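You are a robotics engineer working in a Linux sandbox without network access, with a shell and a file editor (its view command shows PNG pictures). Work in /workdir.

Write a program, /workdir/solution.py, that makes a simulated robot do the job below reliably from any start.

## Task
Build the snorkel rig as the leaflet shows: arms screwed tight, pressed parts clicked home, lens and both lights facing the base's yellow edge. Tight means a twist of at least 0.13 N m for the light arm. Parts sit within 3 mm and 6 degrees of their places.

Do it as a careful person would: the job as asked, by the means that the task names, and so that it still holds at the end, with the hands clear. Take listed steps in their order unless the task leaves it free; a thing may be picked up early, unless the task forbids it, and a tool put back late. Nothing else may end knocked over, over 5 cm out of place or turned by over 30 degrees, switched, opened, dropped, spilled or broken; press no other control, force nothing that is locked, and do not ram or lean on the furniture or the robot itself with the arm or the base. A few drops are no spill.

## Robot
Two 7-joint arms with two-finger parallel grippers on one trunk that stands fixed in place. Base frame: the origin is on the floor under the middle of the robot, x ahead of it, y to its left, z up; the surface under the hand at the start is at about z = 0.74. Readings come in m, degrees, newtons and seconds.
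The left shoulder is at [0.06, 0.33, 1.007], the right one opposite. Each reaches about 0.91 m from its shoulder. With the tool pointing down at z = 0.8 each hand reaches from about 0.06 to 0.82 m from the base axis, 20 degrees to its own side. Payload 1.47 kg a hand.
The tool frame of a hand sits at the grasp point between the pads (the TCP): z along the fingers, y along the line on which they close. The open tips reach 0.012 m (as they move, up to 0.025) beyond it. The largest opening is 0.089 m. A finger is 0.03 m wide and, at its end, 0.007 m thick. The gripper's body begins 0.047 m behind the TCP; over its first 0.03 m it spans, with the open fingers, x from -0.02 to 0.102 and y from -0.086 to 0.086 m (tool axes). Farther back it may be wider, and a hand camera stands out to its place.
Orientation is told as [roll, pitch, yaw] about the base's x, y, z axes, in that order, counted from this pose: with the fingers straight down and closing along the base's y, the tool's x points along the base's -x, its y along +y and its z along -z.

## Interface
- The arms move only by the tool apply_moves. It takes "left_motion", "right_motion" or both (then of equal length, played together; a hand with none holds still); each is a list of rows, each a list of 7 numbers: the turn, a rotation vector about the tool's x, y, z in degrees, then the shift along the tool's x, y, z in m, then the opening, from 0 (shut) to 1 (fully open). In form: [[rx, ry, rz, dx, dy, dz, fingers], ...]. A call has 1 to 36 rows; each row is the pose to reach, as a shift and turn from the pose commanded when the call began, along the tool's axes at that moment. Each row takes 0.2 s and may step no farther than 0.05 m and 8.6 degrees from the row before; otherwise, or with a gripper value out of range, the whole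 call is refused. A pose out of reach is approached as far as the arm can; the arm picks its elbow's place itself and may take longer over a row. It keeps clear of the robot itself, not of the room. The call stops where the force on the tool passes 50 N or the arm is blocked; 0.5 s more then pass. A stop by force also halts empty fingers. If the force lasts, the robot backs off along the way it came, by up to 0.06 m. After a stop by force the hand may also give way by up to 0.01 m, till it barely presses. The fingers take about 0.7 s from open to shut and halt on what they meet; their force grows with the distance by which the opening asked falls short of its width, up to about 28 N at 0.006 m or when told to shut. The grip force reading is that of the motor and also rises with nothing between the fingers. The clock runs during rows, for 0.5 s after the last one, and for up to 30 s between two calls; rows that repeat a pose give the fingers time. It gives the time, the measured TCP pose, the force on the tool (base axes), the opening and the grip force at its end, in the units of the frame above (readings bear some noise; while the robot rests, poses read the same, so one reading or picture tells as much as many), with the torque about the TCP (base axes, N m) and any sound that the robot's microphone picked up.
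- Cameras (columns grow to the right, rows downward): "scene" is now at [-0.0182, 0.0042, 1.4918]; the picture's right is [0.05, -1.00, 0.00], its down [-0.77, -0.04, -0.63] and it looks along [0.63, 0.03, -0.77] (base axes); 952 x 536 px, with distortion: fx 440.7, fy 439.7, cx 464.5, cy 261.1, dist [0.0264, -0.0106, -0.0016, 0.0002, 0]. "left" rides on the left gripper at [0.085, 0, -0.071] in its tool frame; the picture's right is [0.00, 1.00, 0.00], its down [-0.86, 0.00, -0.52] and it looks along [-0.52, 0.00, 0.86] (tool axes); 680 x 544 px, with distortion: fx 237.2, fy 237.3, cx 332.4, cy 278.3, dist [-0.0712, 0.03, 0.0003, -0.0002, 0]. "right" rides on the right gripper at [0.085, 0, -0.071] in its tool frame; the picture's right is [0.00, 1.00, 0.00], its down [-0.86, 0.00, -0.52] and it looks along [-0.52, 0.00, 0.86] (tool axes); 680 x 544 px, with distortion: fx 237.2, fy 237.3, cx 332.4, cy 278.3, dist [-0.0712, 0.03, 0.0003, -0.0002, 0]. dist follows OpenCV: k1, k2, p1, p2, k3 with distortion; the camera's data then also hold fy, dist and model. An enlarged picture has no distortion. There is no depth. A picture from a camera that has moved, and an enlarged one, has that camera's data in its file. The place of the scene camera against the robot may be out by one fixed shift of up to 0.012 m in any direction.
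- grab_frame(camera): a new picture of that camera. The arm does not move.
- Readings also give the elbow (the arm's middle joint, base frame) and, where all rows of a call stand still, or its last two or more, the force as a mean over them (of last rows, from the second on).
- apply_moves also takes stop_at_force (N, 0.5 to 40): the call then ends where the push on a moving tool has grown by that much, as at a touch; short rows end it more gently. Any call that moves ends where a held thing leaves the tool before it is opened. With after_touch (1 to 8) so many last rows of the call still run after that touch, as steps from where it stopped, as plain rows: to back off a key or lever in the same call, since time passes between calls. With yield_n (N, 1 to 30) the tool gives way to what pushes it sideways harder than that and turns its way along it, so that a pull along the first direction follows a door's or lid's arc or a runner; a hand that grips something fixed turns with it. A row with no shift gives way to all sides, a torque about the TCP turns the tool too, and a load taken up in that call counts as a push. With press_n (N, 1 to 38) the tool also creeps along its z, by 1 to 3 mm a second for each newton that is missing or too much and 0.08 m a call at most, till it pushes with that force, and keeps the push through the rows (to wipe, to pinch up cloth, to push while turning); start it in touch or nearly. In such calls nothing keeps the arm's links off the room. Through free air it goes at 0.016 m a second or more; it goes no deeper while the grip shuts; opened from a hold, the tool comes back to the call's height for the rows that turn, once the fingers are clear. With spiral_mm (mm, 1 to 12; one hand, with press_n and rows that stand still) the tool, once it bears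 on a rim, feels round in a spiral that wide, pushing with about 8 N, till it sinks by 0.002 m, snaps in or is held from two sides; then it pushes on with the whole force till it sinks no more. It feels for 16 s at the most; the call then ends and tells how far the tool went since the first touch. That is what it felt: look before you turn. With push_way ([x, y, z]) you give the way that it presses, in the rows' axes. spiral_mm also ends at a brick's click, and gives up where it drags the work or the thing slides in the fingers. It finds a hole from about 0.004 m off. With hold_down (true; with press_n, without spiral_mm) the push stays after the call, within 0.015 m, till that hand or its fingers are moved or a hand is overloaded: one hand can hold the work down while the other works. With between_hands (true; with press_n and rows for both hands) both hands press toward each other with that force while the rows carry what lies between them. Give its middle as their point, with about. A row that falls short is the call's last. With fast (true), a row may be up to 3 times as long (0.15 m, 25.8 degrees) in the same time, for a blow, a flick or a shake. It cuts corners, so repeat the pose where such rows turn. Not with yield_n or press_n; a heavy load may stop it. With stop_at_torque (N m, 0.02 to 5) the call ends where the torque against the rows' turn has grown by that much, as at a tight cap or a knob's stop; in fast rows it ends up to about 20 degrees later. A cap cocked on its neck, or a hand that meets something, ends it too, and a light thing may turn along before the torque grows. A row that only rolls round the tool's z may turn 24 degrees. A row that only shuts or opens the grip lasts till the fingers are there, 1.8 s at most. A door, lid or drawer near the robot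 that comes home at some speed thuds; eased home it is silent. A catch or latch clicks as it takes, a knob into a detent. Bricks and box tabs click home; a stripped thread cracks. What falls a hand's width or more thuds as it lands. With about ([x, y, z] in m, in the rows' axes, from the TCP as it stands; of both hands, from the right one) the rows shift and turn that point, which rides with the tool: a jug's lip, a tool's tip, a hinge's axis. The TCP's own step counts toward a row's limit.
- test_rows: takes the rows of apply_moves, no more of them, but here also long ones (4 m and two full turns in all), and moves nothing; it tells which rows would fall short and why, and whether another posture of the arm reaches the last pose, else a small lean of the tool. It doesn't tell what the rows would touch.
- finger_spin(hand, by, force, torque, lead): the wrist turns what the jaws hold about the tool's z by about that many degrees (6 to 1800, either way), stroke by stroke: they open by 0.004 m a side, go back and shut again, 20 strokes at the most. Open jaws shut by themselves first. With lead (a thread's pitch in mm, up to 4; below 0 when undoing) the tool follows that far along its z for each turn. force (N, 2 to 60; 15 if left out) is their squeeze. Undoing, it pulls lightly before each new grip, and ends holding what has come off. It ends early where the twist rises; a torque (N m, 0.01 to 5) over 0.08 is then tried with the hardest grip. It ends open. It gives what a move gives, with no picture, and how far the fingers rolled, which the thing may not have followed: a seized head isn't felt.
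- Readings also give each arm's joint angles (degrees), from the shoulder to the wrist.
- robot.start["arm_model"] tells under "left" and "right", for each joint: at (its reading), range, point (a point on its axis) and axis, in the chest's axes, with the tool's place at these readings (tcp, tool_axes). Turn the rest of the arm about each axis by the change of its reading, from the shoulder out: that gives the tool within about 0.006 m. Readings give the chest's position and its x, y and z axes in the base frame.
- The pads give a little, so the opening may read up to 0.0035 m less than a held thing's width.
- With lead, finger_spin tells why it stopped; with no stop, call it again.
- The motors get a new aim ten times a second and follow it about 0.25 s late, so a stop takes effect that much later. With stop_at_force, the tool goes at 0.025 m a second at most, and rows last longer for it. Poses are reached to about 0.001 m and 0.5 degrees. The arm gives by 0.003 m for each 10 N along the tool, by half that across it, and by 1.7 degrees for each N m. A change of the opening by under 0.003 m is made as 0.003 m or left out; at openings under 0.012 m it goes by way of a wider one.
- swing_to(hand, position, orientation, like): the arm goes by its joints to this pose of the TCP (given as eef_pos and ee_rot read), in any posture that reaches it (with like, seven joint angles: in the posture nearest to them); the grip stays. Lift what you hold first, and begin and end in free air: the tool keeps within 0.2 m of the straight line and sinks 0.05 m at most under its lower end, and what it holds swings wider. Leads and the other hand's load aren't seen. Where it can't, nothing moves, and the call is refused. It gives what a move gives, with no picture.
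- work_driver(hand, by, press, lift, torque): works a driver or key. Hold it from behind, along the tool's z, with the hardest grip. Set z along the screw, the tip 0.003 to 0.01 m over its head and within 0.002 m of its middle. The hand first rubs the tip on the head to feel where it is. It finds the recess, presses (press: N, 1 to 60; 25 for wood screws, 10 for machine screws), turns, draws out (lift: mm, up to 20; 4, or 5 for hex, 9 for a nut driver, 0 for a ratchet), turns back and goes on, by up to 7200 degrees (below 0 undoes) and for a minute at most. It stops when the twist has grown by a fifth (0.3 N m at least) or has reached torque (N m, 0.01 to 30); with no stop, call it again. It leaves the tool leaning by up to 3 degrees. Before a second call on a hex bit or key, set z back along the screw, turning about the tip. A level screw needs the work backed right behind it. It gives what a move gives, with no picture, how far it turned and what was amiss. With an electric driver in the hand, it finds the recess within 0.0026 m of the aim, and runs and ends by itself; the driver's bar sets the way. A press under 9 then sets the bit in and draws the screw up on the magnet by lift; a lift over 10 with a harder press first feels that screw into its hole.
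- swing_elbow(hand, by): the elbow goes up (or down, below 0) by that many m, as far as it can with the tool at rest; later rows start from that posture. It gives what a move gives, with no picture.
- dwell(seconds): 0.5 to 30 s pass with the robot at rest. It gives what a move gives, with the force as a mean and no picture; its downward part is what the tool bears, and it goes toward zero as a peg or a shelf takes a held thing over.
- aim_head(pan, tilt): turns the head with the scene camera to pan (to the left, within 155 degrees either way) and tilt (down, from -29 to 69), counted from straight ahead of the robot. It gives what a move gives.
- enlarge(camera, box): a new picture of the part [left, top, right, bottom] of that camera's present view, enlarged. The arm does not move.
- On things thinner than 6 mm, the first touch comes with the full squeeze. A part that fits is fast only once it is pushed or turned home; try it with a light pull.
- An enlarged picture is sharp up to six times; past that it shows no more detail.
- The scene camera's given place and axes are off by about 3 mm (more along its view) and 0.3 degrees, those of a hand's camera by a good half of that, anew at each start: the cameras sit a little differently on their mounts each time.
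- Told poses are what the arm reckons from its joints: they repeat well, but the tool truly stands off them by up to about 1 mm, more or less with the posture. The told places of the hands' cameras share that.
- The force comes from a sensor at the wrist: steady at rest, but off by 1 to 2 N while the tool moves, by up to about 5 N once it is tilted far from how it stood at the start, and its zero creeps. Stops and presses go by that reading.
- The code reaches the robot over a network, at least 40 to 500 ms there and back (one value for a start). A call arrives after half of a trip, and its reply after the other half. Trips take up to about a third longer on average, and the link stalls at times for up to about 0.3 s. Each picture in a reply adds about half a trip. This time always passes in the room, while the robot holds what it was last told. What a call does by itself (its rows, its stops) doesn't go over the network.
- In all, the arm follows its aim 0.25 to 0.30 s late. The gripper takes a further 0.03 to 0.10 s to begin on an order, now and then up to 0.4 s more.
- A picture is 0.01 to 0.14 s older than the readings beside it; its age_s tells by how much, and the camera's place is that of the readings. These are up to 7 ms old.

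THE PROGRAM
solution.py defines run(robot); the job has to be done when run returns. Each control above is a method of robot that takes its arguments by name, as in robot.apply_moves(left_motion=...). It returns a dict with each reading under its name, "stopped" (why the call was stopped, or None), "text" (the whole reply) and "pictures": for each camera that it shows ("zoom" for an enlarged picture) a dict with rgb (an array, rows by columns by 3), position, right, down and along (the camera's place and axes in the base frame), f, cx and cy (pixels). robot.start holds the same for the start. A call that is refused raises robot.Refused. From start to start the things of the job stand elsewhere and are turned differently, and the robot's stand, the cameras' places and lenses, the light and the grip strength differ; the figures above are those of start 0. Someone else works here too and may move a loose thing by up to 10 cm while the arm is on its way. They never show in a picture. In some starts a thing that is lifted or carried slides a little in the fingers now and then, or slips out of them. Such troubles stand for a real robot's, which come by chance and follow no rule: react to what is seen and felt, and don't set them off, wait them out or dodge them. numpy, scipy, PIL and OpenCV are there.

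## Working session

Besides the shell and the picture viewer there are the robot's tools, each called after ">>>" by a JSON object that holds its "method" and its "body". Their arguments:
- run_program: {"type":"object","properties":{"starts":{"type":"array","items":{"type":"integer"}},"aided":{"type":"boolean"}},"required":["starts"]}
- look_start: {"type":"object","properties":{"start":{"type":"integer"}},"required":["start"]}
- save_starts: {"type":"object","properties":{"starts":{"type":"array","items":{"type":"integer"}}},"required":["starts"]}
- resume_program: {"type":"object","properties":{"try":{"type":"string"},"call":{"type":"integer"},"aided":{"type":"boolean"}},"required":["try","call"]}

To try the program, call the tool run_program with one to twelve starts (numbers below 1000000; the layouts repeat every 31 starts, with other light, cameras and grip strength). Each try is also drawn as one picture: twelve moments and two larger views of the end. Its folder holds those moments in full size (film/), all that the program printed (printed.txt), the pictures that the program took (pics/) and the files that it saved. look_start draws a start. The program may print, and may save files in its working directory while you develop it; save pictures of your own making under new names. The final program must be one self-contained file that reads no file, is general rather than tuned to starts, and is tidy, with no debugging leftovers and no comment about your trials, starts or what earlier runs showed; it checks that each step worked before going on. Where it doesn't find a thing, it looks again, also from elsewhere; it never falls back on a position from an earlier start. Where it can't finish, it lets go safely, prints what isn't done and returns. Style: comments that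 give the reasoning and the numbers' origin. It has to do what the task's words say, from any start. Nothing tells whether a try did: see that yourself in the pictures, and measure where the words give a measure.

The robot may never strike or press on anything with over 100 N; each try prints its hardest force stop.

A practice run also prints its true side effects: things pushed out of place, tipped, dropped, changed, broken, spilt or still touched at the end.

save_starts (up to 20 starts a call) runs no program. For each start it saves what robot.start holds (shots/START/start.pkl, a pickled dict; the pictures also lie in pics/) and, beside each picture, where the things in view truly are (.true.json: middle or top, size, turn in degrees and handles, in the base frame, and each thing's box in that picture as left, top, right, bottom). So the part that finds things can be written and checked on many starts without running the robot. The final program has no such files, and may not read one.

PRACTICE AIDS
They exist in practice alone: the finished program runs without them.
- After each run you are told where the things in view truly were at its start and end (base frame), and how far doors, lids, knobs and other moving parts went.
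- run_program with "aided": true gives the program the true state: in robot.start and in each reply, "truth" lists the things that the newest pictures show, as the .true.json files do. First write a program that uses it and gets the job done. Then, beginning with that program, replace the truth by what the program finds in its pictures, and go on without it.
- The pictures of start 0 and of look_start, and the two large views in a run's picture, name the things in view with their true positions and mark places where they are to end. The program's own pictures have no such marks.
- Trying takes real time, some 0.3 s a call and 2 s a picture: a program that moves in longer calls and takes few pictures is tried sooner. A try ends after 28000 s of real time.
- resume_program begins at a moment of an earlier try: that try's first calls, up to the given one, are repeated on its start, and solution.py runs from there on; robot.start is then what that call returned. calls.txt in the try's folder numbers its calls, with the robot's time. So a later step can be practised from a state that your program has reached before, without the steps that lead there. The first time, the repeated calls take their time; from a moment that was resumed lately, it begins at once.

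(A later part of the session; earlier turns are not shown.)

View /workdir/pics/m1.png

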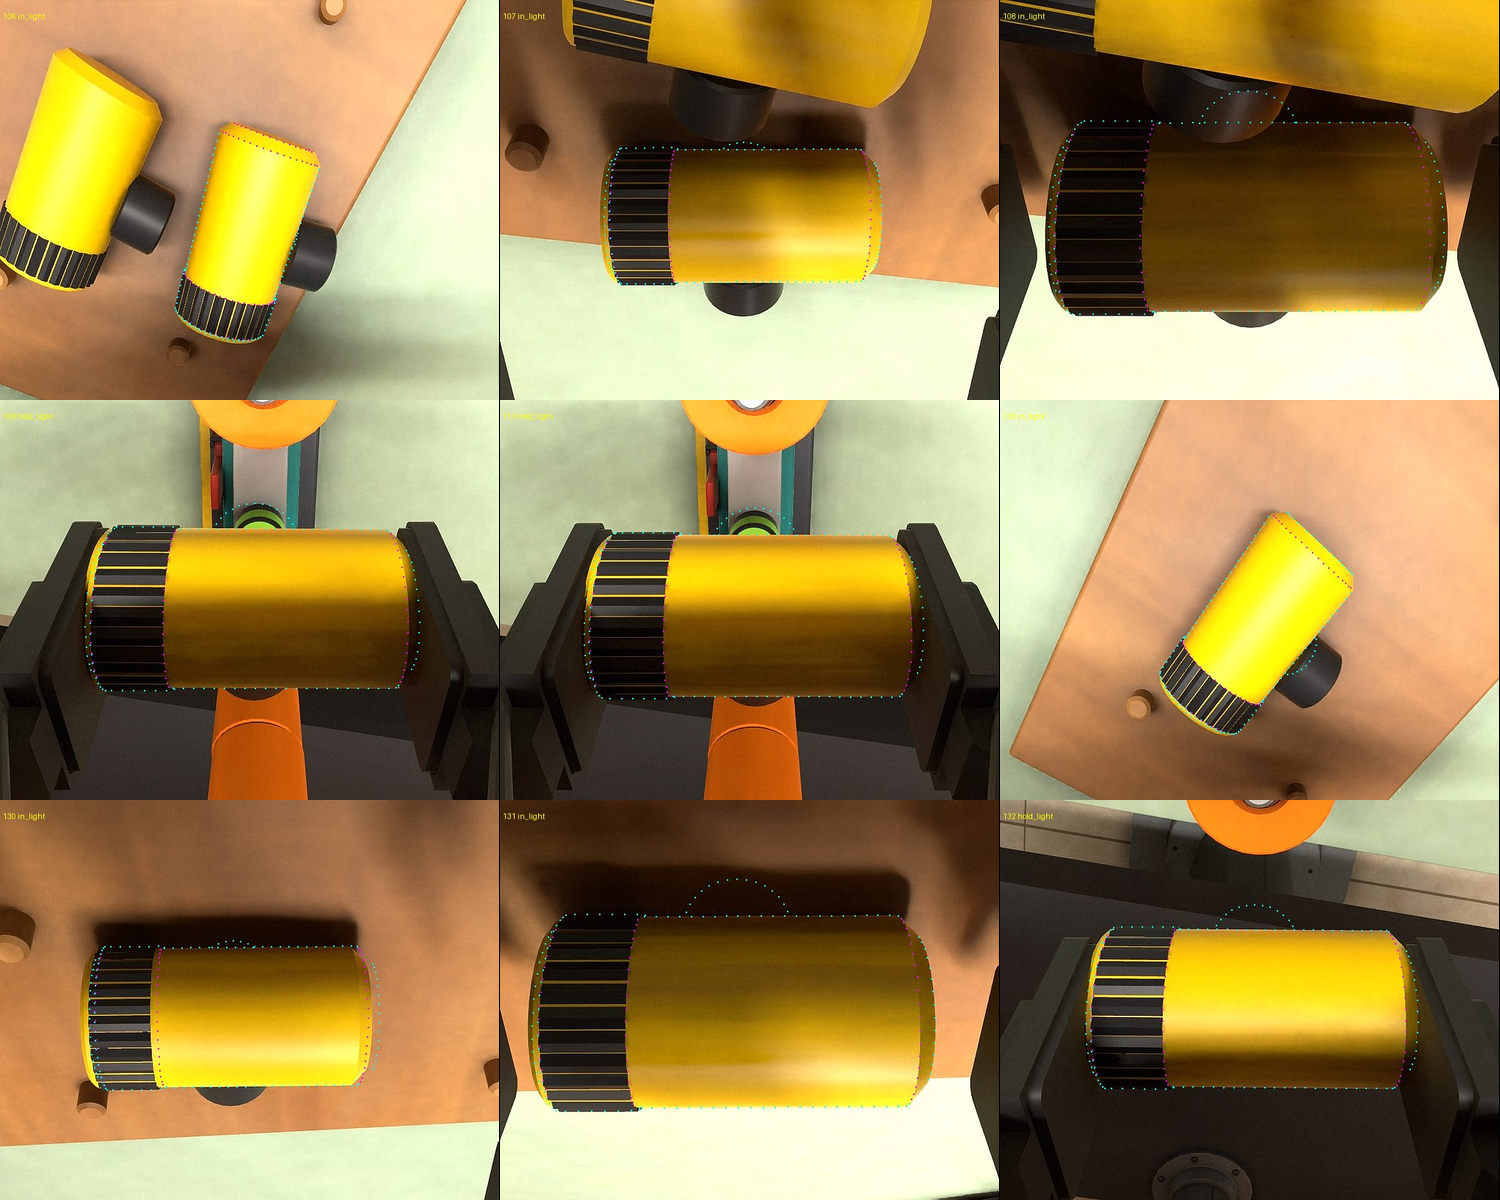

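```bash
cd /workdir; cat src/25_find.py; cat src/28_bench.py
```

```text
# ----------------------------------------------------------------------------------------------
# Finding things in a picture
# ----------------------------------------------------------------------------------------------

TABLE_Z = 0.74
EDGE_WAYS = 8
RIVALLED = 0.35  # the most that a pixel counts for one thing where a known other would look the same


def soft_range(values, low, high, softness):
    return np.clip(np.minimum(values - low, high - values) / softness + 1, 0, 1)


def level_grid(x, y, step, z=TABLE_Z):
    return np.stack(np.meshgrid(np.arange(*x, step), np.arange(*y, step), [z], indexing="ij"), -1)[:, :, 0]


def table_colour(view):
    """The table's colour in this camera, from the brighter half of what lies in front of the robot."""
    points = level_grid((0.33, 0.75), (-0.45, 0.45), 0.01).reshape(-1, 3)
    rgb = sample(view.rgb, view.project(points[view.shows(points)])).astype(float)
    rgb = rgb[(rgb[:, 1] > 0.93 * rgb[:, 0]) & (rgb[:, 1] > 1.08 * rgb[:, 2]) & (rgb[:, 1] < 1.2 * rgb[:, 0])]
    return np.median(rgb[rgb[:, 1] >= np.median(rgb[:, 1])], axis=0)


class Finder:
    """Colour and edge maps of one view, and the search for a kind of thing in them."""

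    def __init__(self, view, table_rgb, centre, grain=2 * MM):
        """The maps are as coarse as grain at the centre; the edge fit then uses every pixel."""
        self.view = view
        self.scale = min(1.0, view.metres_per_pixel(centre) / grain)
        self.pixel = view.metres_per_pixel(centre) / self.scale
        rgb = cv2.resize(view.rgb, None, fx=self.scale, fy=self.scale, interpolation=cv2.INTER_AREA)
        rgb = cv2.GaussianBlur(rgb * (TABLE_RGB / table_rgb).astype(np.float32), (0, 0), 0.6)
        self.size = np.array(rgb.shape[1::-1])
        self.glare = soft_range((rgb * table_rgb / TABLE_RGB).min(2), 235, 255, 30).astype(np.float32)

        # The lamps differ in tint and light some places more, so the table's own look is followed from place to place.
        log = np.log(rgb + 6) - np.log(TABLE_RGB + 6).astype(np.float32)
        tint, drift = log - log[..., 1:2], np.zeros(3, np.float32)
        lit = soft_range(log[..., 1], -1.3, 0.45, 0.15)
        for tolerance in (0.09, 0.06, 0.05):
            weight = (lit * np.exp(-(np.linalg.norm(tint - drift, axis=2) / tolerance) ** 2))[..., None]
            box = (2 * int(0.1 / self.pixel) + 1,) * 2
            usual = cv2.blur(log * weight, box) / (cv2.blur(weight, box)[..., None] + 0.08)
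            drift = usual - usual[..., 1:2]
        self.table = lit * soft_range(np.linalg.norm(tint - drift, axis=2), 0, 0.045, 0.03)

        evened = rgb * np.exp(-drift - np.maximum(usual[..., 1:2], 0)) / 255
        hue, saturation, value = cv2.split(cv2.cvtColor(np.clip(evened, 0, 1), cv2.COLOR_RGB2HSV))
        maps = [soft_range(wrapped(hue - h), -spread, spread, 6) * soft_range(saturation, *s, 0.1)
                * soft_range(value, *v, 0.08) * (1 - self.table) for h, spread, s, v in COLOURS.values()]
        self.dull = soft_range(saturation, 0, 0.25, 0.1) * soft_range(value, 0.12, 0.45, 0.08)
        dx, dy = (cv2.Sobel(np.log(rgb + 20), cv2.CV_32F, *way) / 4 for way in ((1, 0), (0, 1)))
        strength = np.sqrt((dx * dx + dy * dy).sum(2)) + 1e-6
        clear = np.clip((strength - 0.06) / 0.15, 0, 1)
        for angle in np.arange(EDGE_WAYS) * np.pi / EDGE_WAYS:
            square = np.linalg.norm(dx * np.cos(angle) + dy * np.sin(angle), axis=2) / strength
            maps.append(cv2.GaussianBlur(clear * square ** 6, (0, 0), 0.8) * 1.2)
        self.maps = np.array(maps, np.float32)

    def place(self, points):
        return (self.view.project(points) + 0.5) * self.scale - 0.5

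    def bare(self, points):
        """Which of these points of the table are seen as such."""
        return (sample(self.table, self.place(points)) > 0.5) & self.view.inside(self.view.project(points))

    def outline(self, things):
        """The pixels that these (shape, pose) pairs cover."""
        mask = np.zeros(self.size[::-1], np.uint8)
        for shape, T in things:
            points = carry(T, shape.rims[:, :3])
            ahead = self.view.depth(points) > 0.02
            uv = np.clip(self.place(points), -3000, 3000).round().astype(np.int32)
            for n in np.unique(shape.rims[ahead, 14]):
                cv2.fillConvexPoly(mask, cv2.convexHull(uv[ahead & (shape.rims[:, 14] == n)]), 1)
        return mask > 0

    def rivals(self, kind, known):
        """The pixels of known things that could be taken for this kind."""
        index, grey = COLOUR_INDEX[kind.colour], COLOURS[kind.colour][1] == 180
        alike = [(shape, T) for shape, T in known if index in shape.colours or shape.top > 0.2
                 or grey and COLOUR_INDEX["wood"] not in shape.colours]
        return self.outline([*alike, *self.view.blockers])

    def table_top(self, rim):
        """The pixels of the table top, short of its rim by some 8 mm."""
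        mask = np.zeros(self.size[::-1], np.uint8)
        border = np.vstack([np.linspace(a, b, 40) for a, b in zip(rim, np.roll(rim, 1, 0))])
        border = np.clip(self.place(np.c_[border, np.full(len(border), TABLE_Z)]), -3000, 3000)
        cv2.fillConvexPoly(mask, cv2.convexHull(border.astype(np.int32)), 1)
        return cv2.erode(mask, np.ones((9, 9))) > 0

    def strays(self, known, rim):
        """For each patch on the table that no known thing explains, largest first, the room that it may fill."""
        explained = cv2.dilate(self.outline([*known, *self.view.blockers]).astype(np.uint8), np.ones((7, 7))) > 0
        odd = ((self.table < 0.5) & self.table_top(rim) & ~explained).astype(np.uint8)
        _, labels = cv2.connectedComponents(cv2.morphologyEx(odd, cv2.MORPH_OPEN, np.ones((5, 5))))
        grid = level_grid(*zip(rim.min(0), rim.max(0)), 6 * MM).reshape(-1, 3)

        def label(points):
            u, v = np.clip(self.place(points).round().astype(int), 0, self.size - 1).T
            return labels[v, u]
        feet = label(grid)
        columns = {n: np.vstack([grid[feet == n] + z * UP for z in np.arange(0, 0.09, 6 * MM)]) for n in set(feet) - {0}}
        return sorted((points[label(points) == n] for n, points in columns.items()), key=len, reverse=True)

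    def seeds(self, kind, rivals, rim):
        """Places on the table round which the kind's colour gathers, the likeliest first."""
        colour = self.maps[COLOUR_INDEX[kind.colour]] * self.table_top(rim) * cv2.erode(np.uint8(~rivals), np.ones((5, 5)))
        density = cv2.GaussianBlur(colour, (0, 0), min(0.3 * kind.shape.radius, 0.04) / self.pixel)
        v, u = np.nonzero((density == cv2.dilate(density, np.ones((15, 15)))) & (density > 0.04))
        uv = (np.c_[u, v][np.argsort(-density[v, u])] + 0.5) / self.scale - 0.5
        places = []
        for place in self.view.on_level(uv, TABLE_Z + kind.shape.middle[2]) if len(uv) else []:
            if all(np.linalg.norm(place - other) > 0.02 for other in places):
                places.append(place)
        return places

    def sweep(self, kind, poses, radius, rivals):
        """Slides each pose over the table by up to radius; gives (score, pose) of each one's best place."""
        maps = np.where(rivals, np.minimum(self.maps, RIVALLED), self.maps)
        step = max(1.5 * self.pixel, radius / 16)
        shifts = level_grid(*[(-step * (radius // step), radius + 1e-6)] * 2, step, 0).reshape(-1, 3)
        shifts = shifts[np.linalg.norm(shifts, axis=1) <= radius]
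        results = []
        for T in poses:
            eye = carry(inverse(T), self.view.eye)
            edge, along, weight, _ = kind.rough.seen_edges(eye)
            skin, colour, facing = kind.rough.seen_skin(eye)
            points = carry(T, np.vstack([skin, edge]))
            uv = self.place(points)
            tangent = self.place(carry(T, edge + along * MM)) - uv[len(skin):]
            way = np.round(np.arctan2(tangent[:, 0], -tangent[:, 1]) * EDGE_WAYS / np.pi).astype(int) % EDGE_WAYS
            layer = np.r_[colour, len(COLOURS) + way]
            weight = weight * np.linalg.norm(tangent, axis=1)
            share = np.r_[0.45 * facing / facing.sum(), 0.55 * weight / weight.sum()]
            # Over so short a slide each sample's place in the picture moves as good as linearly.
            moves = [(self.place(points + way * 0.01) - uv) / 0.01 for way in (X, Y)]
            u, v = (np.clip(uv[:, i] + shifts[:, :1] * moves[0][:, i] + shifts[:, 1:2] * moves[1][:, i] + 0.5,
                            0, self.size[i] - 1).astype(int) for i in (0, 1))
            score = maps[layer, v, u] @ share
            results.append((score.max(), shifted(T, shifts[score.argmax()])))
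        return results

    def colours_at(self, points, colours, rivals=None):
        u, v = np.clip(self.place(points).round().astype(int), 0, self.size - 1).T
        return np.minimum(self.maps[colours, v, u], 1 if rivals is None else np.where(rivals[v, u], RIVALLED, 1))

    def score(self, kind, T, known, rivals=None):
        """How well the picture bears out the kind at this pose (0..1), and how much of it is in sight."""
        skin, colour, facing = kind.rough.seen_skin(carry(inverse(T), self.view.eye))
        skin = carry(T, skin)
        shown = self.view.shows(skin, known)
        points, along, weight, out = self.view.edges_of(kind.shape, T, known)
        if not shown.any() or len(points) < 6:
            return 0.0, 0.0
        in_sight, skin, colour, facing = facing[shown].sum() / facing.sum(), skin[shown], colour[shown], facing[shown]
        # A lamp's glare speaks neither for nor against a face's colour. Nor does a dull grey on glossy black,
        # or on a white side, which the table's green lights up.
        side = skin[:, 2] < carry(T, kind.rough.hull)[:, 2].max() - 3 * MM
        greying = (colour == COLOUR_INDEX["black"]) | side & (colour == COLOUR_INDEX["white"])
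        unsure = np.maximum(sample(self.glare, self.place(skin)), greying * sample(self.dull, self.place(skin)))
        right = np.maximum(self.colours_at(skin, colour, rivals), unsure / 2)
        # Each colour counts by the root of its area, since small marks tell a part's front from its back.
        # So does a red mark that shows where none should be.
        group = np.where(self.colours_at(skin, COLOUR_INDEX["red"]) > 0.9, COLOUR_INDEX["red"], colour)
        filled = np.average(right, weights=facing / np.sqrt(np.bincount(group, facing)[group]))
        tolerance = max(0.8 * MM, 1.5 * self.view.metres_per_pixel(points[0]))
        _, miss, clear = self.view.measure(points, along, 1.5 * tolerance)
        met = np.average((clear > 0) * np.exp(-(miss / tolerance) ** 2), weights=weight)
        # A wrong guess inside a larger patch gives itself away by the colour that runs on past its outline.
        beyond = (points + 2.5 * self.pixel * out)[out.any(1)]
        free = self.view.shows(beyond + 0.2 * unit(beyond - self.view.eye), [(kind.shape, T), *known])
        spill = self.colours_at(beyond[free], COLOUR_INDEX[kind.colour]).sum() / max(len(beyond), 1)
        return np.sqrt(met * filled) * (1 - spill), in_sight

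    def rating(self, kind, T, known, rivals=None):
        """The score, marked down where less than half of the thing is in sight."""
        score, in_sight = self.score(kind, T, known, rivals)
        return score * min(1.0, in_sight / 0.5)

    def search(self, kind, poses, radius, rivals):
        """The three best poses near these that differ by 20 degrees or more."""
        picks = []
        for _, T in sorted(self.sweep(kind, poses, radius, rivals), key=first, reverse=True):
            if len(picks) < 3 and all(angle_between(T, other) > 20 for other in picks):
                picks.append(T)
        return picks
# ----------------------------------------------------------------------------------------------
# What is known of the table and the things on it
# ----------------------------------------------------------------------------------------------

FOUND, SURE = 0.5, 0.65  # scores: a wrong thing or pose stays under the first, a right one mostly passes the second
FURNITURE = ("leaflet", "board", "stand", "rest")
ON_TABLE, ASKEW = stiffness((0.3, 0.3, 5), (6, 6, 0.3)), stiffness(8, (6, 6, 0.3))
CLOSE_FLAT, CLOSE_ASKEW = stiffness((0.3, 0.3, 5), (6, 6, 0.5)), stiffness(8, 7)
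RIG_ON_TABLE = stiffness((0.1, 0.1, 1.5), (3, 3, 0.5))

# Rounds of a search: the score that counts, how many of the usual, fallen and tumbled ways of lying
# are tried, at how many patches of the thing's colour, and how far round each (in the thing's radii).
FROM_AFAR = ((0.7, 1, 5, 0.6), (0.6, 1, 5, 0.6), (0.6, 2, 5, 0.6), (FOUND, 2, 5, 0.6), (FOUND, 1, 5, 1.0))
FROM_NEAR = ((0.75, 2, 3, 0.9), (FOUND, 3, 2, 0.9))


def lowered(kind, T, eye, floor=TABLE_Z):
    """T slid along the line of sight, which a picture tells least about, till the thing touches a level floor."""
    way = eye - carry(T, kind.shape.middle)
    return shifted(T, way / way[2] * (floor - carry(T, kind.shape.hull)[:, 2].min()))


class Thing:
    """A thing of the kit: loose at a pose, mounted at a seat (a pose on the base), or neither:
    then it is in a hand or not found."""

    def __init__(self, kind, base=None):
        self.kind, self.base = kind, base
        self.loose = self.seat = None
        self.views = []  # finders of the hands' cameras, since it came to lie where it is
        self.last = None  # its likeliest pose while it is lost

    @property
    def pose(self):
        if self.seat is None:
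            return self.loose
        return None if self.base.pose is None else self.base.pose @ self.seat

    @property
    def body(self):
        return self.kind.shape, self.pose

    @property
    def middle(self):
        return carry(self.pose, self.kind.shape.middle)

    def lay(self, T, views=()):
        self.loose, self.views = T, list(views)
        if T is not None:
            self.last = None

    def lose(self, last):
        self.loose, self.views, self.last = None, [], last


class Bench:
    def __init__(self):
        self.base = Thing(KINDS["base"])
        self.things = [self.base] + [Thing(kind, self.base) for kind in KINDS.values() if kind.name != "base"
                                     for _ in range(kind.count)]
        self.rim = None
        self.covered = np.zeros((0, 3))  # points of the table that the head doesn't see bare
        self.lane = np.zeros((0, 3))  # points over which an arm has to reach, and nothing is put down
        self.strays = []  # point clouds of what the head sees there and can't name
        self.mistaken = []  # (kind, place) of finds that a close look didn't bear out

    def all(self, *names):
        return [thing for thing in self.things if thing.kind.name in names]

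    def placed(self, *without):
        return [thing for thing in self.things if thing.pose is not None and thing not in without]

    def loose(self, *kinds):
        return [thing for thing in self.things if thing.loose is not None and thing.kind in kinds]

    def missing(self):
        return [thing for thing in self.things
                if thing.loose is None and thing.seat is None and thing.kind.name not in FURNITURE]

    def bodies(self, *without):
        return [thing.body for thing in self.placed(*without)]

    def riders(self, thing, T):
        """The mounted parts that come along if this thing is at T: none but for the base."""
        return [(other.kind.shape, T @ other.seat) for other in self.things
                if other.seat is not None and thing is self.base]

    def inland(self, points):
        """How far inside the table's rim each point lies."""
        return np.array([cv2.pointPolygonTest(self.rim, (float(p[0]), float(p[1])), True) for p in points])

    def rested(self, thing, T, eye=None):
        """T set exactly as the thing has to rest there, or None if it may be leaning on something.

        Clear of all else it lies on the table in one of its few ways. Among other things only standing
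        upright is sure: on the table or a holder, or at any height in a seat of the rig.
        """
        kind, floor = thing.kind, TABLE_Z
        points, middle = carry(T, kind.rough.hull), carry(T, kind.shape.middle)
        if all(shape.gap(carry(inverse(P), points)).min() > 8 * MM for shape, P in self.bodies(thing)):
            down = T[:3, :3] @ kind.downs[(kind.downs @ T[2, :3]).argmin()]
            flat = pose(middle, resting(down) @ T[:3, :3]) @ pose(-kind.shape.middle)
            return lowered(kind, flat, middle + UP if eye is None else eye) if down[2] < np.cos(np.radians(160)) else None
        for name, height in (("stand", 6), ("board", 12), ("base", 10)):
            holder, = self.all(name)
            if holder is not thing and holder.pose is not None:
                if holder.kind.shape.gap(carry(inverse(holder.pose), [[*T[:2, 3], TABLE_Z + 5 * MM]])) < 0:
                    floor = max(TABLE_Z + height * MM, T[2, 3] if name == "base" else 0)
        return upright(*T[:2, 3], floor, yaw_of(T)) if lean_of(T) < 3 and abs(T[2, 3] - floor) < 3 * MM else None

    def cloud(self, *without):
        """Points on all that a hand could hit, the wall behind the table included."""
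        ends = self.rim[np.argsort(self.rim[:, 0])[2:]]
        wall = [(*xy, z) for xy in np.linspace(*ends, 40) for z in np.arange(TABLE_Z, 1.3, 0.04)]
        lost = [carry(thing.last, thing.kind.cloud) for thing in self.missing() if thing.last is not None]
        known = [carry(thing.pose, thing.kind.cloud) for thing in self.placed(*without)]
        return np.vstack([wall, *known, *lost, *self.strays])

    def free_spots(self, *without, count=6):
        """Places with room to put a part down, seen to be bare, near the robot where both hands get at them."""
        spots = level_grid((0.3, 0.62), (-0.5, 0.5), 0.02).reshape(-1, 3)
        taken = np.vstack([self.cloud(*without), self.lane])
        room = np.minimum(cKDTree(taken[:, :2]).query(spots[:, :2])[0], self.inland(spots))
        unsure = cKDTree(self.covered).query(spots)[0] < 0.05
        merit = np.minimum(room, 0.11) - 0.15 * np.hypot(spots[:, 0] - 0.4, 0.5 * spots[:, 1]) - 0.1 * unsure
        merit[room < 0.05] = -np.inf
        picks = []
        while len(picks) < count and np.isfinite(merit.max()):
            picks.append(spots[merit.argmax()])
            merit[np.linalg.norm(spots - picks[-1], axis=1) < 0.1] = -np.inf
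        return picks

    def find_table(self, finder):
        """Takes the table's rim, and the leaflet from the wide patch of table that it hides."""
        grid = level_grid((0.1, 1.25), (-0.85, 0.85), 5 * MM)

        def largest(mask, rows, columns):
            mask = cv2.morphologyEx(mask.astype(np.uint8), cv2.MORPH_OPEN, np.ones((rows, columns), np.uint8))
            _, labels, stats, _ = cv2.connectedComponentsWithStats(mask, connectivity=4)
            return labels == 1 + stats[1:, 4].argmax() if len(stats) > 1 else mask > 0
        top = largest(finder.bare(grid), 5, 5)
        self.rim = cv2.boxPoints(cv2.minAreaRect(grid[top][:, :2].astype(np.float32)))
        within = (self.inland(grid.reshape(-1, 3)) > 0.02).reshape(top.shape)
        patch = grid[largest(within & ~top, 9, 61)]
        if len(patch):
            leaflet, = self.all("leaflet")
            kind, foot = leaflet.kind, patch[patch[:, 0] < patch[:, 0].min() + 0.05]
            T = pose((foot[:, 0].min(), foot[:, 1].mean(), TABLE_Z), turn(UP, -90) @ kind.usual[0])
            fits = [fit([finder.view], [(kind.shape, shifted(T, by))], stiffness((1, 1, 5), (20, 20, 1)), 0.012)[0]
                    for by in level_grid((-0.18, 0.1), (-0.06, 0.061), 0.015, 0).reshape(-1, 3)]
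            leaflet.lay(max(fits, key=lambda P: finder.rating(kind, P, [])))

    def review(self, finder):
        """Notes where the table is bare; gives the loose things that the view no longer shows at their places."""
        grid = level_grid((0.24, 0.7), (-0.58, 0.58), 5 * MM)
        self.covered = grid[cv2.dilate(finder.bare(grid).astype(np.uint8), np.ones((2, 2))) == 0]

        def gone(thing):
            others = self.bodies(thing)
            T, _ = fit([finder.view], [thing.body], stiffness(1, 3), 3 * MM, others)
            score, in_sight = finder.score(thing.kind, T, others)
            return in_sight > 0.3 and (score < 0.45 or distance(T, thing.pose) > 0.008)
        return [thing for thing in self.placed(*self.all("leaflet")) if thing.seat is None and gone(thing)]

    def check_heading(self, view):
        """Work on the rig can turn it about a post, and from an arm's top a hand doesn't see that.

        The head's word on it is good to half a degree. A right fit meets over 55 % of the edges, a wrong one fewer.
        """
        base = self.base
        others = [thing.body for thing in self.placed(base) if thing.seat is None]

        def fitted(degrees, x):
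            T = base.pose @ pose((x, 0, 0), turn(UP, degrees)) @ pose((-x, 0, 0))
            return fit([view], [(base.kind.shape, T), *self.riders(base, T)], RIG_ON_TABLE, 4 * MM, others)
        best = fitted(0, 0)
        if best[1] < 0.55:
            turned = max(itertools.starmap(fitted, itertools.product((-8, -5, -2, 2, 5, 8), (-0.1, 0, 0.1))), key=second)
            best = turned if turned[1] > best[1] + 0.08 else best
        if best[1] > 0.45 and angle_between(best[0], base.pose) > 1:
            base.lay(best[0])

    def settled(self, kind, T, eye):
        """T slid along the line of sight till the thing rests on the table, the base or a wooden holder."""
        if kind.name in FURNITURE or kind.name == "base" or kind.raised and lean_of(T) < 20:
            return T
        holders = [thing.body for thing in self.all("board", "stand", "rest", "base") if thing.pose is not None]
        for height in range(17):
            T = lowered(kind, T, eye, TABLE_Z + height * MM)
            if all(shape.gap(carry(inverse(P) @ T, kind.rough.hull)).min() > -1.5 * MM for shape, P in holders):
                break
        return T

    def clashes(self, kind, T):
        """Whether a part at this pose would sit deep inside another. Holders don't count: heights are found later."""
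        points, middle = carry(T, kind.rough.patches[:, :3]), carry(T, kind.shape.middle)
        return kind.colour != "wood" and any(
            thing.kind is kind and np.linalg.norm(thing.middle - middle) < 0.02
            or (thing.kind.shape.gap(carry(inverse(thing.pose), points)) < 0).mean() > 0.04
            for thing in self.placed() if thing.kind.colour != "wood")

    def seek(self, finder, things, rounds):
        """Seeks these things anew. The surest finds are taken first, as they explain rival patches away.

        What isn't found stays where it was believed to be: an obstacle, and a place to look at closely.
        From afar it takes a good score to overrule what a hand's camera has seen.
        """
        believed, tried, eye = {thing: (thing.loose, thing.views) for thing in things}, {}, finder.view.eye
        for thing in things:
            thing.lay(None)
        for (least, ways, seeds, width), thing in itertools.product(rounds, things):
            if thing.loose is not None:
                continue
            kind, known = thing.kind, self.bodies()
            best = (max(least, 0.75) if believed[thing][1] and rounds is FROM_AFAR else least, None)
            rivals, last = finder.rivals(kind, known), believed[thing][0] if thing.last is None else thing.last
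            wrong = [place for other, place in self.mistaken if other is kind and rounds is FROM_AFAR]
            for way, place in itertools.product(range(ways), finder.seeds(kind, rivals, self.rim)[:seeds]):
                key = (kind.name, way, width, *np.round(place[:2] / 0.01))
                if key not in tried:
                    rotations = (kind.usual, kind.fallen, kind.tumbled)[way]
                    poses = kind.all_yaws(rotations, place, TABLE_Z + kind.raised * (way == 0), 15 * (way == 2))
                    spread = ASKEW if way or kind.askew else ON_TABLE
                    tried[key] = [fit([finder.view], [(kind.shape, self.settled(kind, T, eye))], spread, 5 * MM, known)[0]
                                  for T in finder.search(kind, poses, max(0.02, width * kind.shape.radius), rivals)]
                for T in tried[key]:
                    # A thing seldom tips over unless it was dropped, and seldom gets much over 10 cm away.
                    doubt = way * (0.12 if thing.last is None and rounds is FROM_AFAR else 0.03)
                    doubt += 0 if last is None else 0.3 * max(0.0, distance(T, last) - 0.12)
                    rating = finder.rating(kind, T, known + self.riders(thing, T), rivals) - doubt
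                    fresh = all(np.linalg.norm(carry(T, kind.shape.middle) - place) > 0.015 for place in wrong)
                    if rating > best[0] and fresh and not self.clashes(kind, T):
                        best = (rating, T)
                if best[0] > 0.8:
                    break
            thing.lay(best[1])
        for thing, (T, views) in believed.items():
            if thing.loose is not None:
                thing.lay(self.settled(thing.kind, thing.loose, eye))
            elif T is not None and not (thing.kind.count > 1 and self.clashes(thing.kind, T)):
                thing.lay(T, views)

    def pin_down(self, finder, thing, radius):
        """Takes a loose thing's exact pose from a close view, about radius from where it was; gives its score."""
        kind, before, others = thing.kind, thing.pose, self.bodies(thing)
        sure = 0.85 if kind.askew else SURE  # a light's barrel fits however it is rolled

        def fitted(T, views, spread=CLOSE_ASKEW):
            T, _ = fit([each.view for each in views], [(kind.shape, T)], spread, 5 * MM, others)
            ratings = [each.rating(kind, T, others) for each in views]
            sunk = TABLE_Z - carry(T, kind.shape.hull)[:, 2].min()  # one view can suit a pose that is in the table
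            return min(ratings[0], np.mean(ratings)) - 15 * max(0.0, sunk - 4 * MM), T, views

        def flat(starts, views):
            poses = [P for P in (self.rested(thing, T, finder.view.eye) for T in starts) if P is not None]
            return max((fitted(P, views, CLOSE_FLAT) for P in poses), key=first, default=(-1, before, []))

        def climbed(starts, views):
            """A free fit can bend to the picture's errors, so it has to be clearly better than a flat one.
            Edges pull only from a few mm away, so it is also begun tipped to each side."""
            level = flat(starts, views)
            if level[0] > sure:
                return level
            best = max((fitted(T, views) for T in starts), key=first)
            tip = np.clip(6 * MM / kind.shape.radius, 0.06, 0.2)
            for _ in range(3):
                about = carry(best[1], kind.shape.middle)
                tipped = max((fitted(nudged(best[1], np.r_[way * tip, 0, 0, 0], about), views)
                              for way in (X, -X, Y, -Y)), key=first)
                if tipped[0] < best[0] + 0.01:
                    break
                best = tipped
            level = max(level, flat([best[1]], views), key=first)
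            return level if level[0] > best[0] - 0.08 else best

        @functools.cache
        def nearby():
            middle, floor = carry(before, kind.shape.middle), max(carry(before, kind.shape.hull)[:, 2].min(), TABLE_Z)
            poses = kind.all_yaws([before[:3, :3], *(kind.usual if kind.askew else [])], middle, floor)
            rolled = [lowered(kind, nudged(before, np.r_[before[:3, :3] @ axis * angle, 0, 0, 0], middle), finder.view.eye, floor)
                      for axis in kind.askew for angle in np.radians(range(-90, 91, 15))]
            return [before, *rolled, *finder.search(kind, poses, radius, finder.rivals(kind, others))]

        @functools.cache
        def otherwise():
            self.seek(finder, [thing], FROM_NEAR)
            return [before if thing.pose is None else thing.pose]

        def sought(views):
            best = climbed([before], views) if len(views) > 1 else (-1, before, [])
            for starts in (nearby, otherwise):
                if best[0] < sure:
                    found = climbed(starts(), views)
                    # While the thing passes at its place, a better likeness elsewhere is something else.
                    if found[0] > best[0] + 0.08 and (best[0] < FOUND or distance(found[1], before) < 0.08):
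                        best = found
            return best

        # Earlier views tell what one alone can't, but count only as long as the thing hasn't moved.
        score, T, views = sought([finder, *thing.views[:2]])
        if score < FOUND and len(views) > 1:
            score, T, views = sought([finder])
        for flipped in [T @ flip for flip in kind.flips]:
            if fitted(flipped, views)[0] > score and (found := climbed([flipped], views))[0] > score + 0.03:
                score, T, views = found
        thing.lay(kind.nearest_alike(T, before), views)
        return score
```

```bash
cd /workdir; cat src/20_fit.py; cat dev/t_pin.py; ls runs/032_start132/cases | head -5; ls runs/032_start132/cases | wc -l; du -sh runs; df -h /workdir | tail -1
```

```text
# ----------------------------------------------------------------------------------------------
# Pictures, and fitting a shape's edges to them
# ----------------------------------------------------------------------------------------------

def sample(image, uv):
    """Bilinear values of an image at an (..., 2) array of pixel places."""
    flat = np.asarray(uv, np.float32).reshape(-1, 2)
    n = len(flat)
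    padded = np.zeros((max(1, -(-n // 1024)) * 1024, 2), np.float32)
    padded[:n] = flat
    values = cv2.remap(image, padded.reshape(-1, 1024, 2), None, cv2.INTER_LINEAR, borderMode=cv2.BORDER_REPLICATE)
    return values.reshape(len(padded), *image.shape[2:])[:n].reshape(*np.shape(uv)[:-1], *image.shape[2:])


class View:
    """One picture with its camera, at its told pose unless a better one is known."""

    def __init__(self, picture, where=None, blockers=()):
        self.rgb = np.ascontiguousarray(picture["rgb"])
        self.size = np.array(self.rgb.shape[1::-1])
        axes = np.array([picture["right"], picture["down"], picture["along"]], float).T
        told = pose(picture["position"], Rotation.from_matrix(axes).as_matrix())
        self.focal = np.array([picture["f"], picture.get("fy", picture["f"])], float)
        self.centre = np.array([picture["cx"], picture["cy"]], float)
        self.dist = np.array(picture["dist"], float) if picture.get("dist") is not None else None
        self.place(told if where is None else where, blockers)
        self.smooth = cv2.GaussianBlur(self.rgb.astype(np.float32), (0, 0), 0.8)

    def place(self, where, blockers=()):
        """Sets the camera's pose, and the (shape, pose) pairs that stand in its way."""
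        self.pose, self.eye, self.blockers = where, where[:3, 3], list(blockers)
        return self

    def narrowed(self, share):
        """This view for a thing that is squeezed to a share of its width from left and right."""
        view = copy.copy(self)
        view.focal = self.focal * (share, 1)
        return view

    def depth(self, points):
        return (points - self.eye) @ self.pose[:3, 2]

    def project(self, points):
        local = (points - self.eye) @ self.pose[:3, :3]
        xy = local[..., :2] / np.maximum(local[..., 2:], 1e-3)
        if self.dist is not None:
            k1, k2, p1, p2, k3 = self.dist
            x, y = xy[..., 0], xy[..., 1]
            r2 = x * x + y * y
            k = 1 + r2 * (k1 + np.minimum(r2, 4) * (k2 + r2 * k3))
            xy = np.stack([x * k + 2 * p1 * x * y + p2 * (r2 + 2 * x * x),
                           y * k + p1 * (r2 + 2 * y * y) + 2 * p2 * x * y], -1)
        return xy * self.focal + self.centre

    def on_level(self, uv, z):
        """Where the rays through these pixels meet the level plane at height z."""
        xy = (np.asarray(uv, float).reshape(-1, 2) - self.centre) / self.focal
        if self.dist is not None:
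            xy = cv2.undistortPoints(xy[:, None], np.eye(3), self.dist)[:, 0]
        ray = np.c_[xy, np.ones(len(xy))] @ self.pose[:3, :3].T
        return self.eye + ray * ((z - self.eye[2]) / np.minimum(ray[:, 2:], -1e-3))

    def inside(self, uv, margin=2):
        return ((uv > margin) & (uv < self.size - 1 - margin)).all(-1)

    def shows(self, points, others=()):
        """Which points are in the frame and behind neither the hand nor the other things."""
        shown = self.inside(self.project(points)) & (self.depth(points) > 0.02)
        shown[shown] = ~hidden_by([*self.blockers, *others], points[shown], self.eye)
        return shown

    def metres_per_pixel(self, point):
        return self.depth(point) / self.focal[1]

    def edges_of(self, shape, T, others=(), zone=None):
        """The shape's edge samples in sight: points, tangents, weights and outward ways (base frame).

        With a zone, (centres, radius), only those that lie in it.
        """
        points, along, weight, out = shape.seen_edges(carry(inverse(T), self.eye))
        points, along, out = carry(T, points), along @ T[:3, :3].T, out @ T[:3, :3].T
        # An edge seen end-on is too short in the picture to be measured.
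        weight = weight * (1 - (along * unit(self.eye - points)).sum(1) ** 2)
        keep = weight > 0.03
        if zone:
            keep &= np.linalg.norm(points[:, None] - zone[0], axis=2).min(1) < zone[1]
        keep[keep] = self.shows(points[keep], others)
        return points[keep], along[keep], weight[keep], out[keep]

    def measure(self, points, along, reach):
        """Looks across each edge sample, reach metres to either side, for the edge in the picture.

        Gives the way across (base frame), how far along it the edge lies, and how clear it is (0..1).
        """
        across = unit(np.cross(along, points - self.eye))
        uv = self.project(points)
        tangent = unit(self.project(points + along * 1e-4) - uv)
        normal = np.c_[-tangent[:, 1], tangent[:, 0]]
        gain = ((self.project(points + across * 1e-4) - uv) * normal).sum(1) / 1e-4
        across, gain = across * np.sign(gain)[:, None], np.abs(gain)
        span = max(reach * np.median(gain), 2.0)
        stride = max(1.0, span / 14)
        steps = np.arange(-int(span / stride) - 2, int(span / stride) + 3) * stride
        line = uv[:, None] + steps[None, :, None] * normal[:, None]
        profile = sum(sample(self.smooth, line + k * tangent[:, None]) for k in (-3, -1.5, 0, 1.5, 3)) / 5
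        change = (profile[:, 2:] - profile[:, :-2]) * self.inside(line[:, 1:-1], 1)[..., None]
        slope = np.linalg.norm(change, axis=2)
        left, mid, right = slope[:, :-2], slope[:, 1:-1], slope[:, 2:]
        # Contrast is a ratio, so that edges count alike in light and shade; the 20 keeps the grain in black
        # places from passing for edges. 0.05 is above the grain and the soft rim of a shadow.
        contrast = np.linalg.norm(change[:, 1:-1] / (profile[:, 2:-2] + 20), axis=2)
        clear = np.where((mid >= left) & (mid > right) & (contrast > 0.05), contrast / (contrast + 0.15), 0)
        best = (clear * np.exp(-(steps[2:-2] / span) ** 2)).argmax(1)
        left, mid, right, clear = (a[np.arange(len(best)), best] for a in (left, mid, right, clear))
        offset = steps[2:-2][best] + stride * 0.5 * (left - right) / np.minimum(left - 2 * mid + right, -1e-6)
        return across, np.where(clear > 0, offset / gain, 0), clear


def nudged(T, delta, about):
    """T turned by delta[:3] (a rotation vector) about a point and shifted by delta[3:]."""
    R = Rotation.from_rotvec(delta[:3]).as_matrix()
    return pose(about + R @ (T[:3, 3] - about) + delta[3:], R @ T[:3, :3])


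def offset_from(T, prior, about):
    """The delta with which nudged takes prior to T."""
    step = T @ inverse(prior)
    return np.r_[Rotation.from_matrix(step[:3, :3]).as_rotvec(), carry(step, about) - about]


def stiffness(degrees, millimetres, axes=np.eye(3)):
    """What is known beforehand about a pose: its spreads about and along three axes, as a weight matrix."""
    spread = np.r_[np.radians(np.broadcast_to(degrees, 3)), np.broadcast_to(millimetres, 3) * MM]
    frame = np.kron(np.eye(2), axes)
    return frame @ np.diag(spread ** -2.0) @ frame.T


def edge_rows(view, things, reach, about, others, zone):
    """Least-squares rows for a common small move of some (shape, pose) pairs, from one view."""
    found = [view.edges_of(*thing, [*others, *things[:i], *things[i + 1:]], zone) for i, thing in enumerate(things)]
    points, along, weight, _ = (np.concatenate(column) for column in zip(*found))
    if len(points) < 6:
        return np.zeros((0, 6)), np.zeros(0), np.zeros(0), np.zeros(0)
    across, miss, clear = view.measure(points, along, reach)
    noise = max(0.1 * MM, 0.4 * view.metres_per_pixel(points.mean(0)))
    # Errors along one edge go together, so a view counts as some 40 readings however many samples it has.
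    worth = weight * min(1.0, 40 / weight.sum()) / noise ** 2
    return np.c_[np.cross(points - about, across), across], miss, worth, clear


def robust_step(J, miss, worth, reach, known, drift):
    """Least squares with a prior, in which edges that miss by much of the reach soon stop counting."""
    delta = np.zeros(J.shape[1])
    for _ in range(4):
        w = worth / (1 + ((miss - J @ delta) / (0.35 * reach)) ** 2) ** 2
        delta = np.linalg.solve(J.T @ (J * w[:, None]) + known, J.T @ (w * miss) - known @ drift)
    return delta


def fit(views, things, known, reach=3 * MM, others=(), prior=None, zone=None):
    """Moves the (shape, pose) pairs as one body till their edges lie on those in the views.

    Gives the first one's pose and the share of the edges in sight that were met.
    """
    shape, T = things[0]
    prior = T if prior is None else prior
    riders = [(s, inverse(T) @ P) for s, P in things]
    about = zone[0].mean(0) if zone else carry(prior, shape.middle)
    finest = max(0.5 * MM, 1.5 * min(view.metres_per_pixel(about) for view in views))
    met = 0.0
    for reach in [*np.geomspace(max(reach, finest), finest, 5), finest]:
        rows = [edge_rows(view, [(s, T @ P) for s, P in riders], reach, about, others, zone) for view in views]
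        J, miss, worth, clear = (np.concatenate(column) for column in zip(*rows))
        if len(miss) == 0:
            return T, 0.0
        delta = robust_step(J, miss, worth * clear, reach, known, offset_from(T, prior, about))
        T = nudged(T, delta, about)
        met = np.average((clear > 0) * np.exp(-((miss - J @ delta) / (0.7 * finest)) ** 2), weights=worth)
    return T, met


def best_fit(views, things, shifts, known, reach, others=()):
    """The fit that meets most edges, of those that begin with the things shifted by each of these."""
    return max((fit(views, [(shape, shifted(T, by)) for shape, T in things], known, reach, others) for by in shifts),
               key=second)
exec(open('/workdir/dev/cases.py').read().replace("source('40')","source('28')"))
for run_ in sys.argv[1:]:
    prev=None
    for f_ in sorted(glob.glob(f'runs/{run_}/cases/*_in_*.pkl')):
        c=load_case(f_); b=c['bench']; t=b.things[c['index']]; v=c['views'][0]; n=int(f_.split('/')[-1][:3])
        second=prev and prev[0]==c['index'] and prev[1]==n-1
        t.lay(prev[2] if second else c['before'],prev[3] if second else [])
        t0=time.time(); r=b.pin_down(Finder(v,c['hand']['rgb'],t.middle,1.2*MM),t,.008 if second else .025); prev=(c['index'],n,t.pose,t.views)
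        tr=truth_of(c,t.kind.name,t.middle); h=carry(t.pose,t.kind.shape.hull); m=(h.min(0)+h.max(0))/2 if t.kind.name=='light' else t.middle
        d=offset_from(t.pose,t.kind.nearest_alike(c['T'],t.pose),t.middle)
        if r<.7 or np.linalg.norm(d[3:])>1e-3 or np.linalg.norm(d[:3])>.03 or time.time()-t0>4:
            print(f_[5:],f'{time.time()-t0:.1f}s r{r:.2f} n{len(t.views)} vs old',(d[3:]*1e3).round(1),np.degrees(d[:3]).round(),'err',tr and (((m-tr['centre'])*1e3).round(1),tr['tilt'],round(lean_of(t.pose))),flush=True)
001_survey.pkl
002_in_base.pkl
003_in_housing.pkl
004_in_housing.pkl
005_hold_housing.pkl
144
16G	runs
/dev/vda        252G   17G   65G  21% /
```

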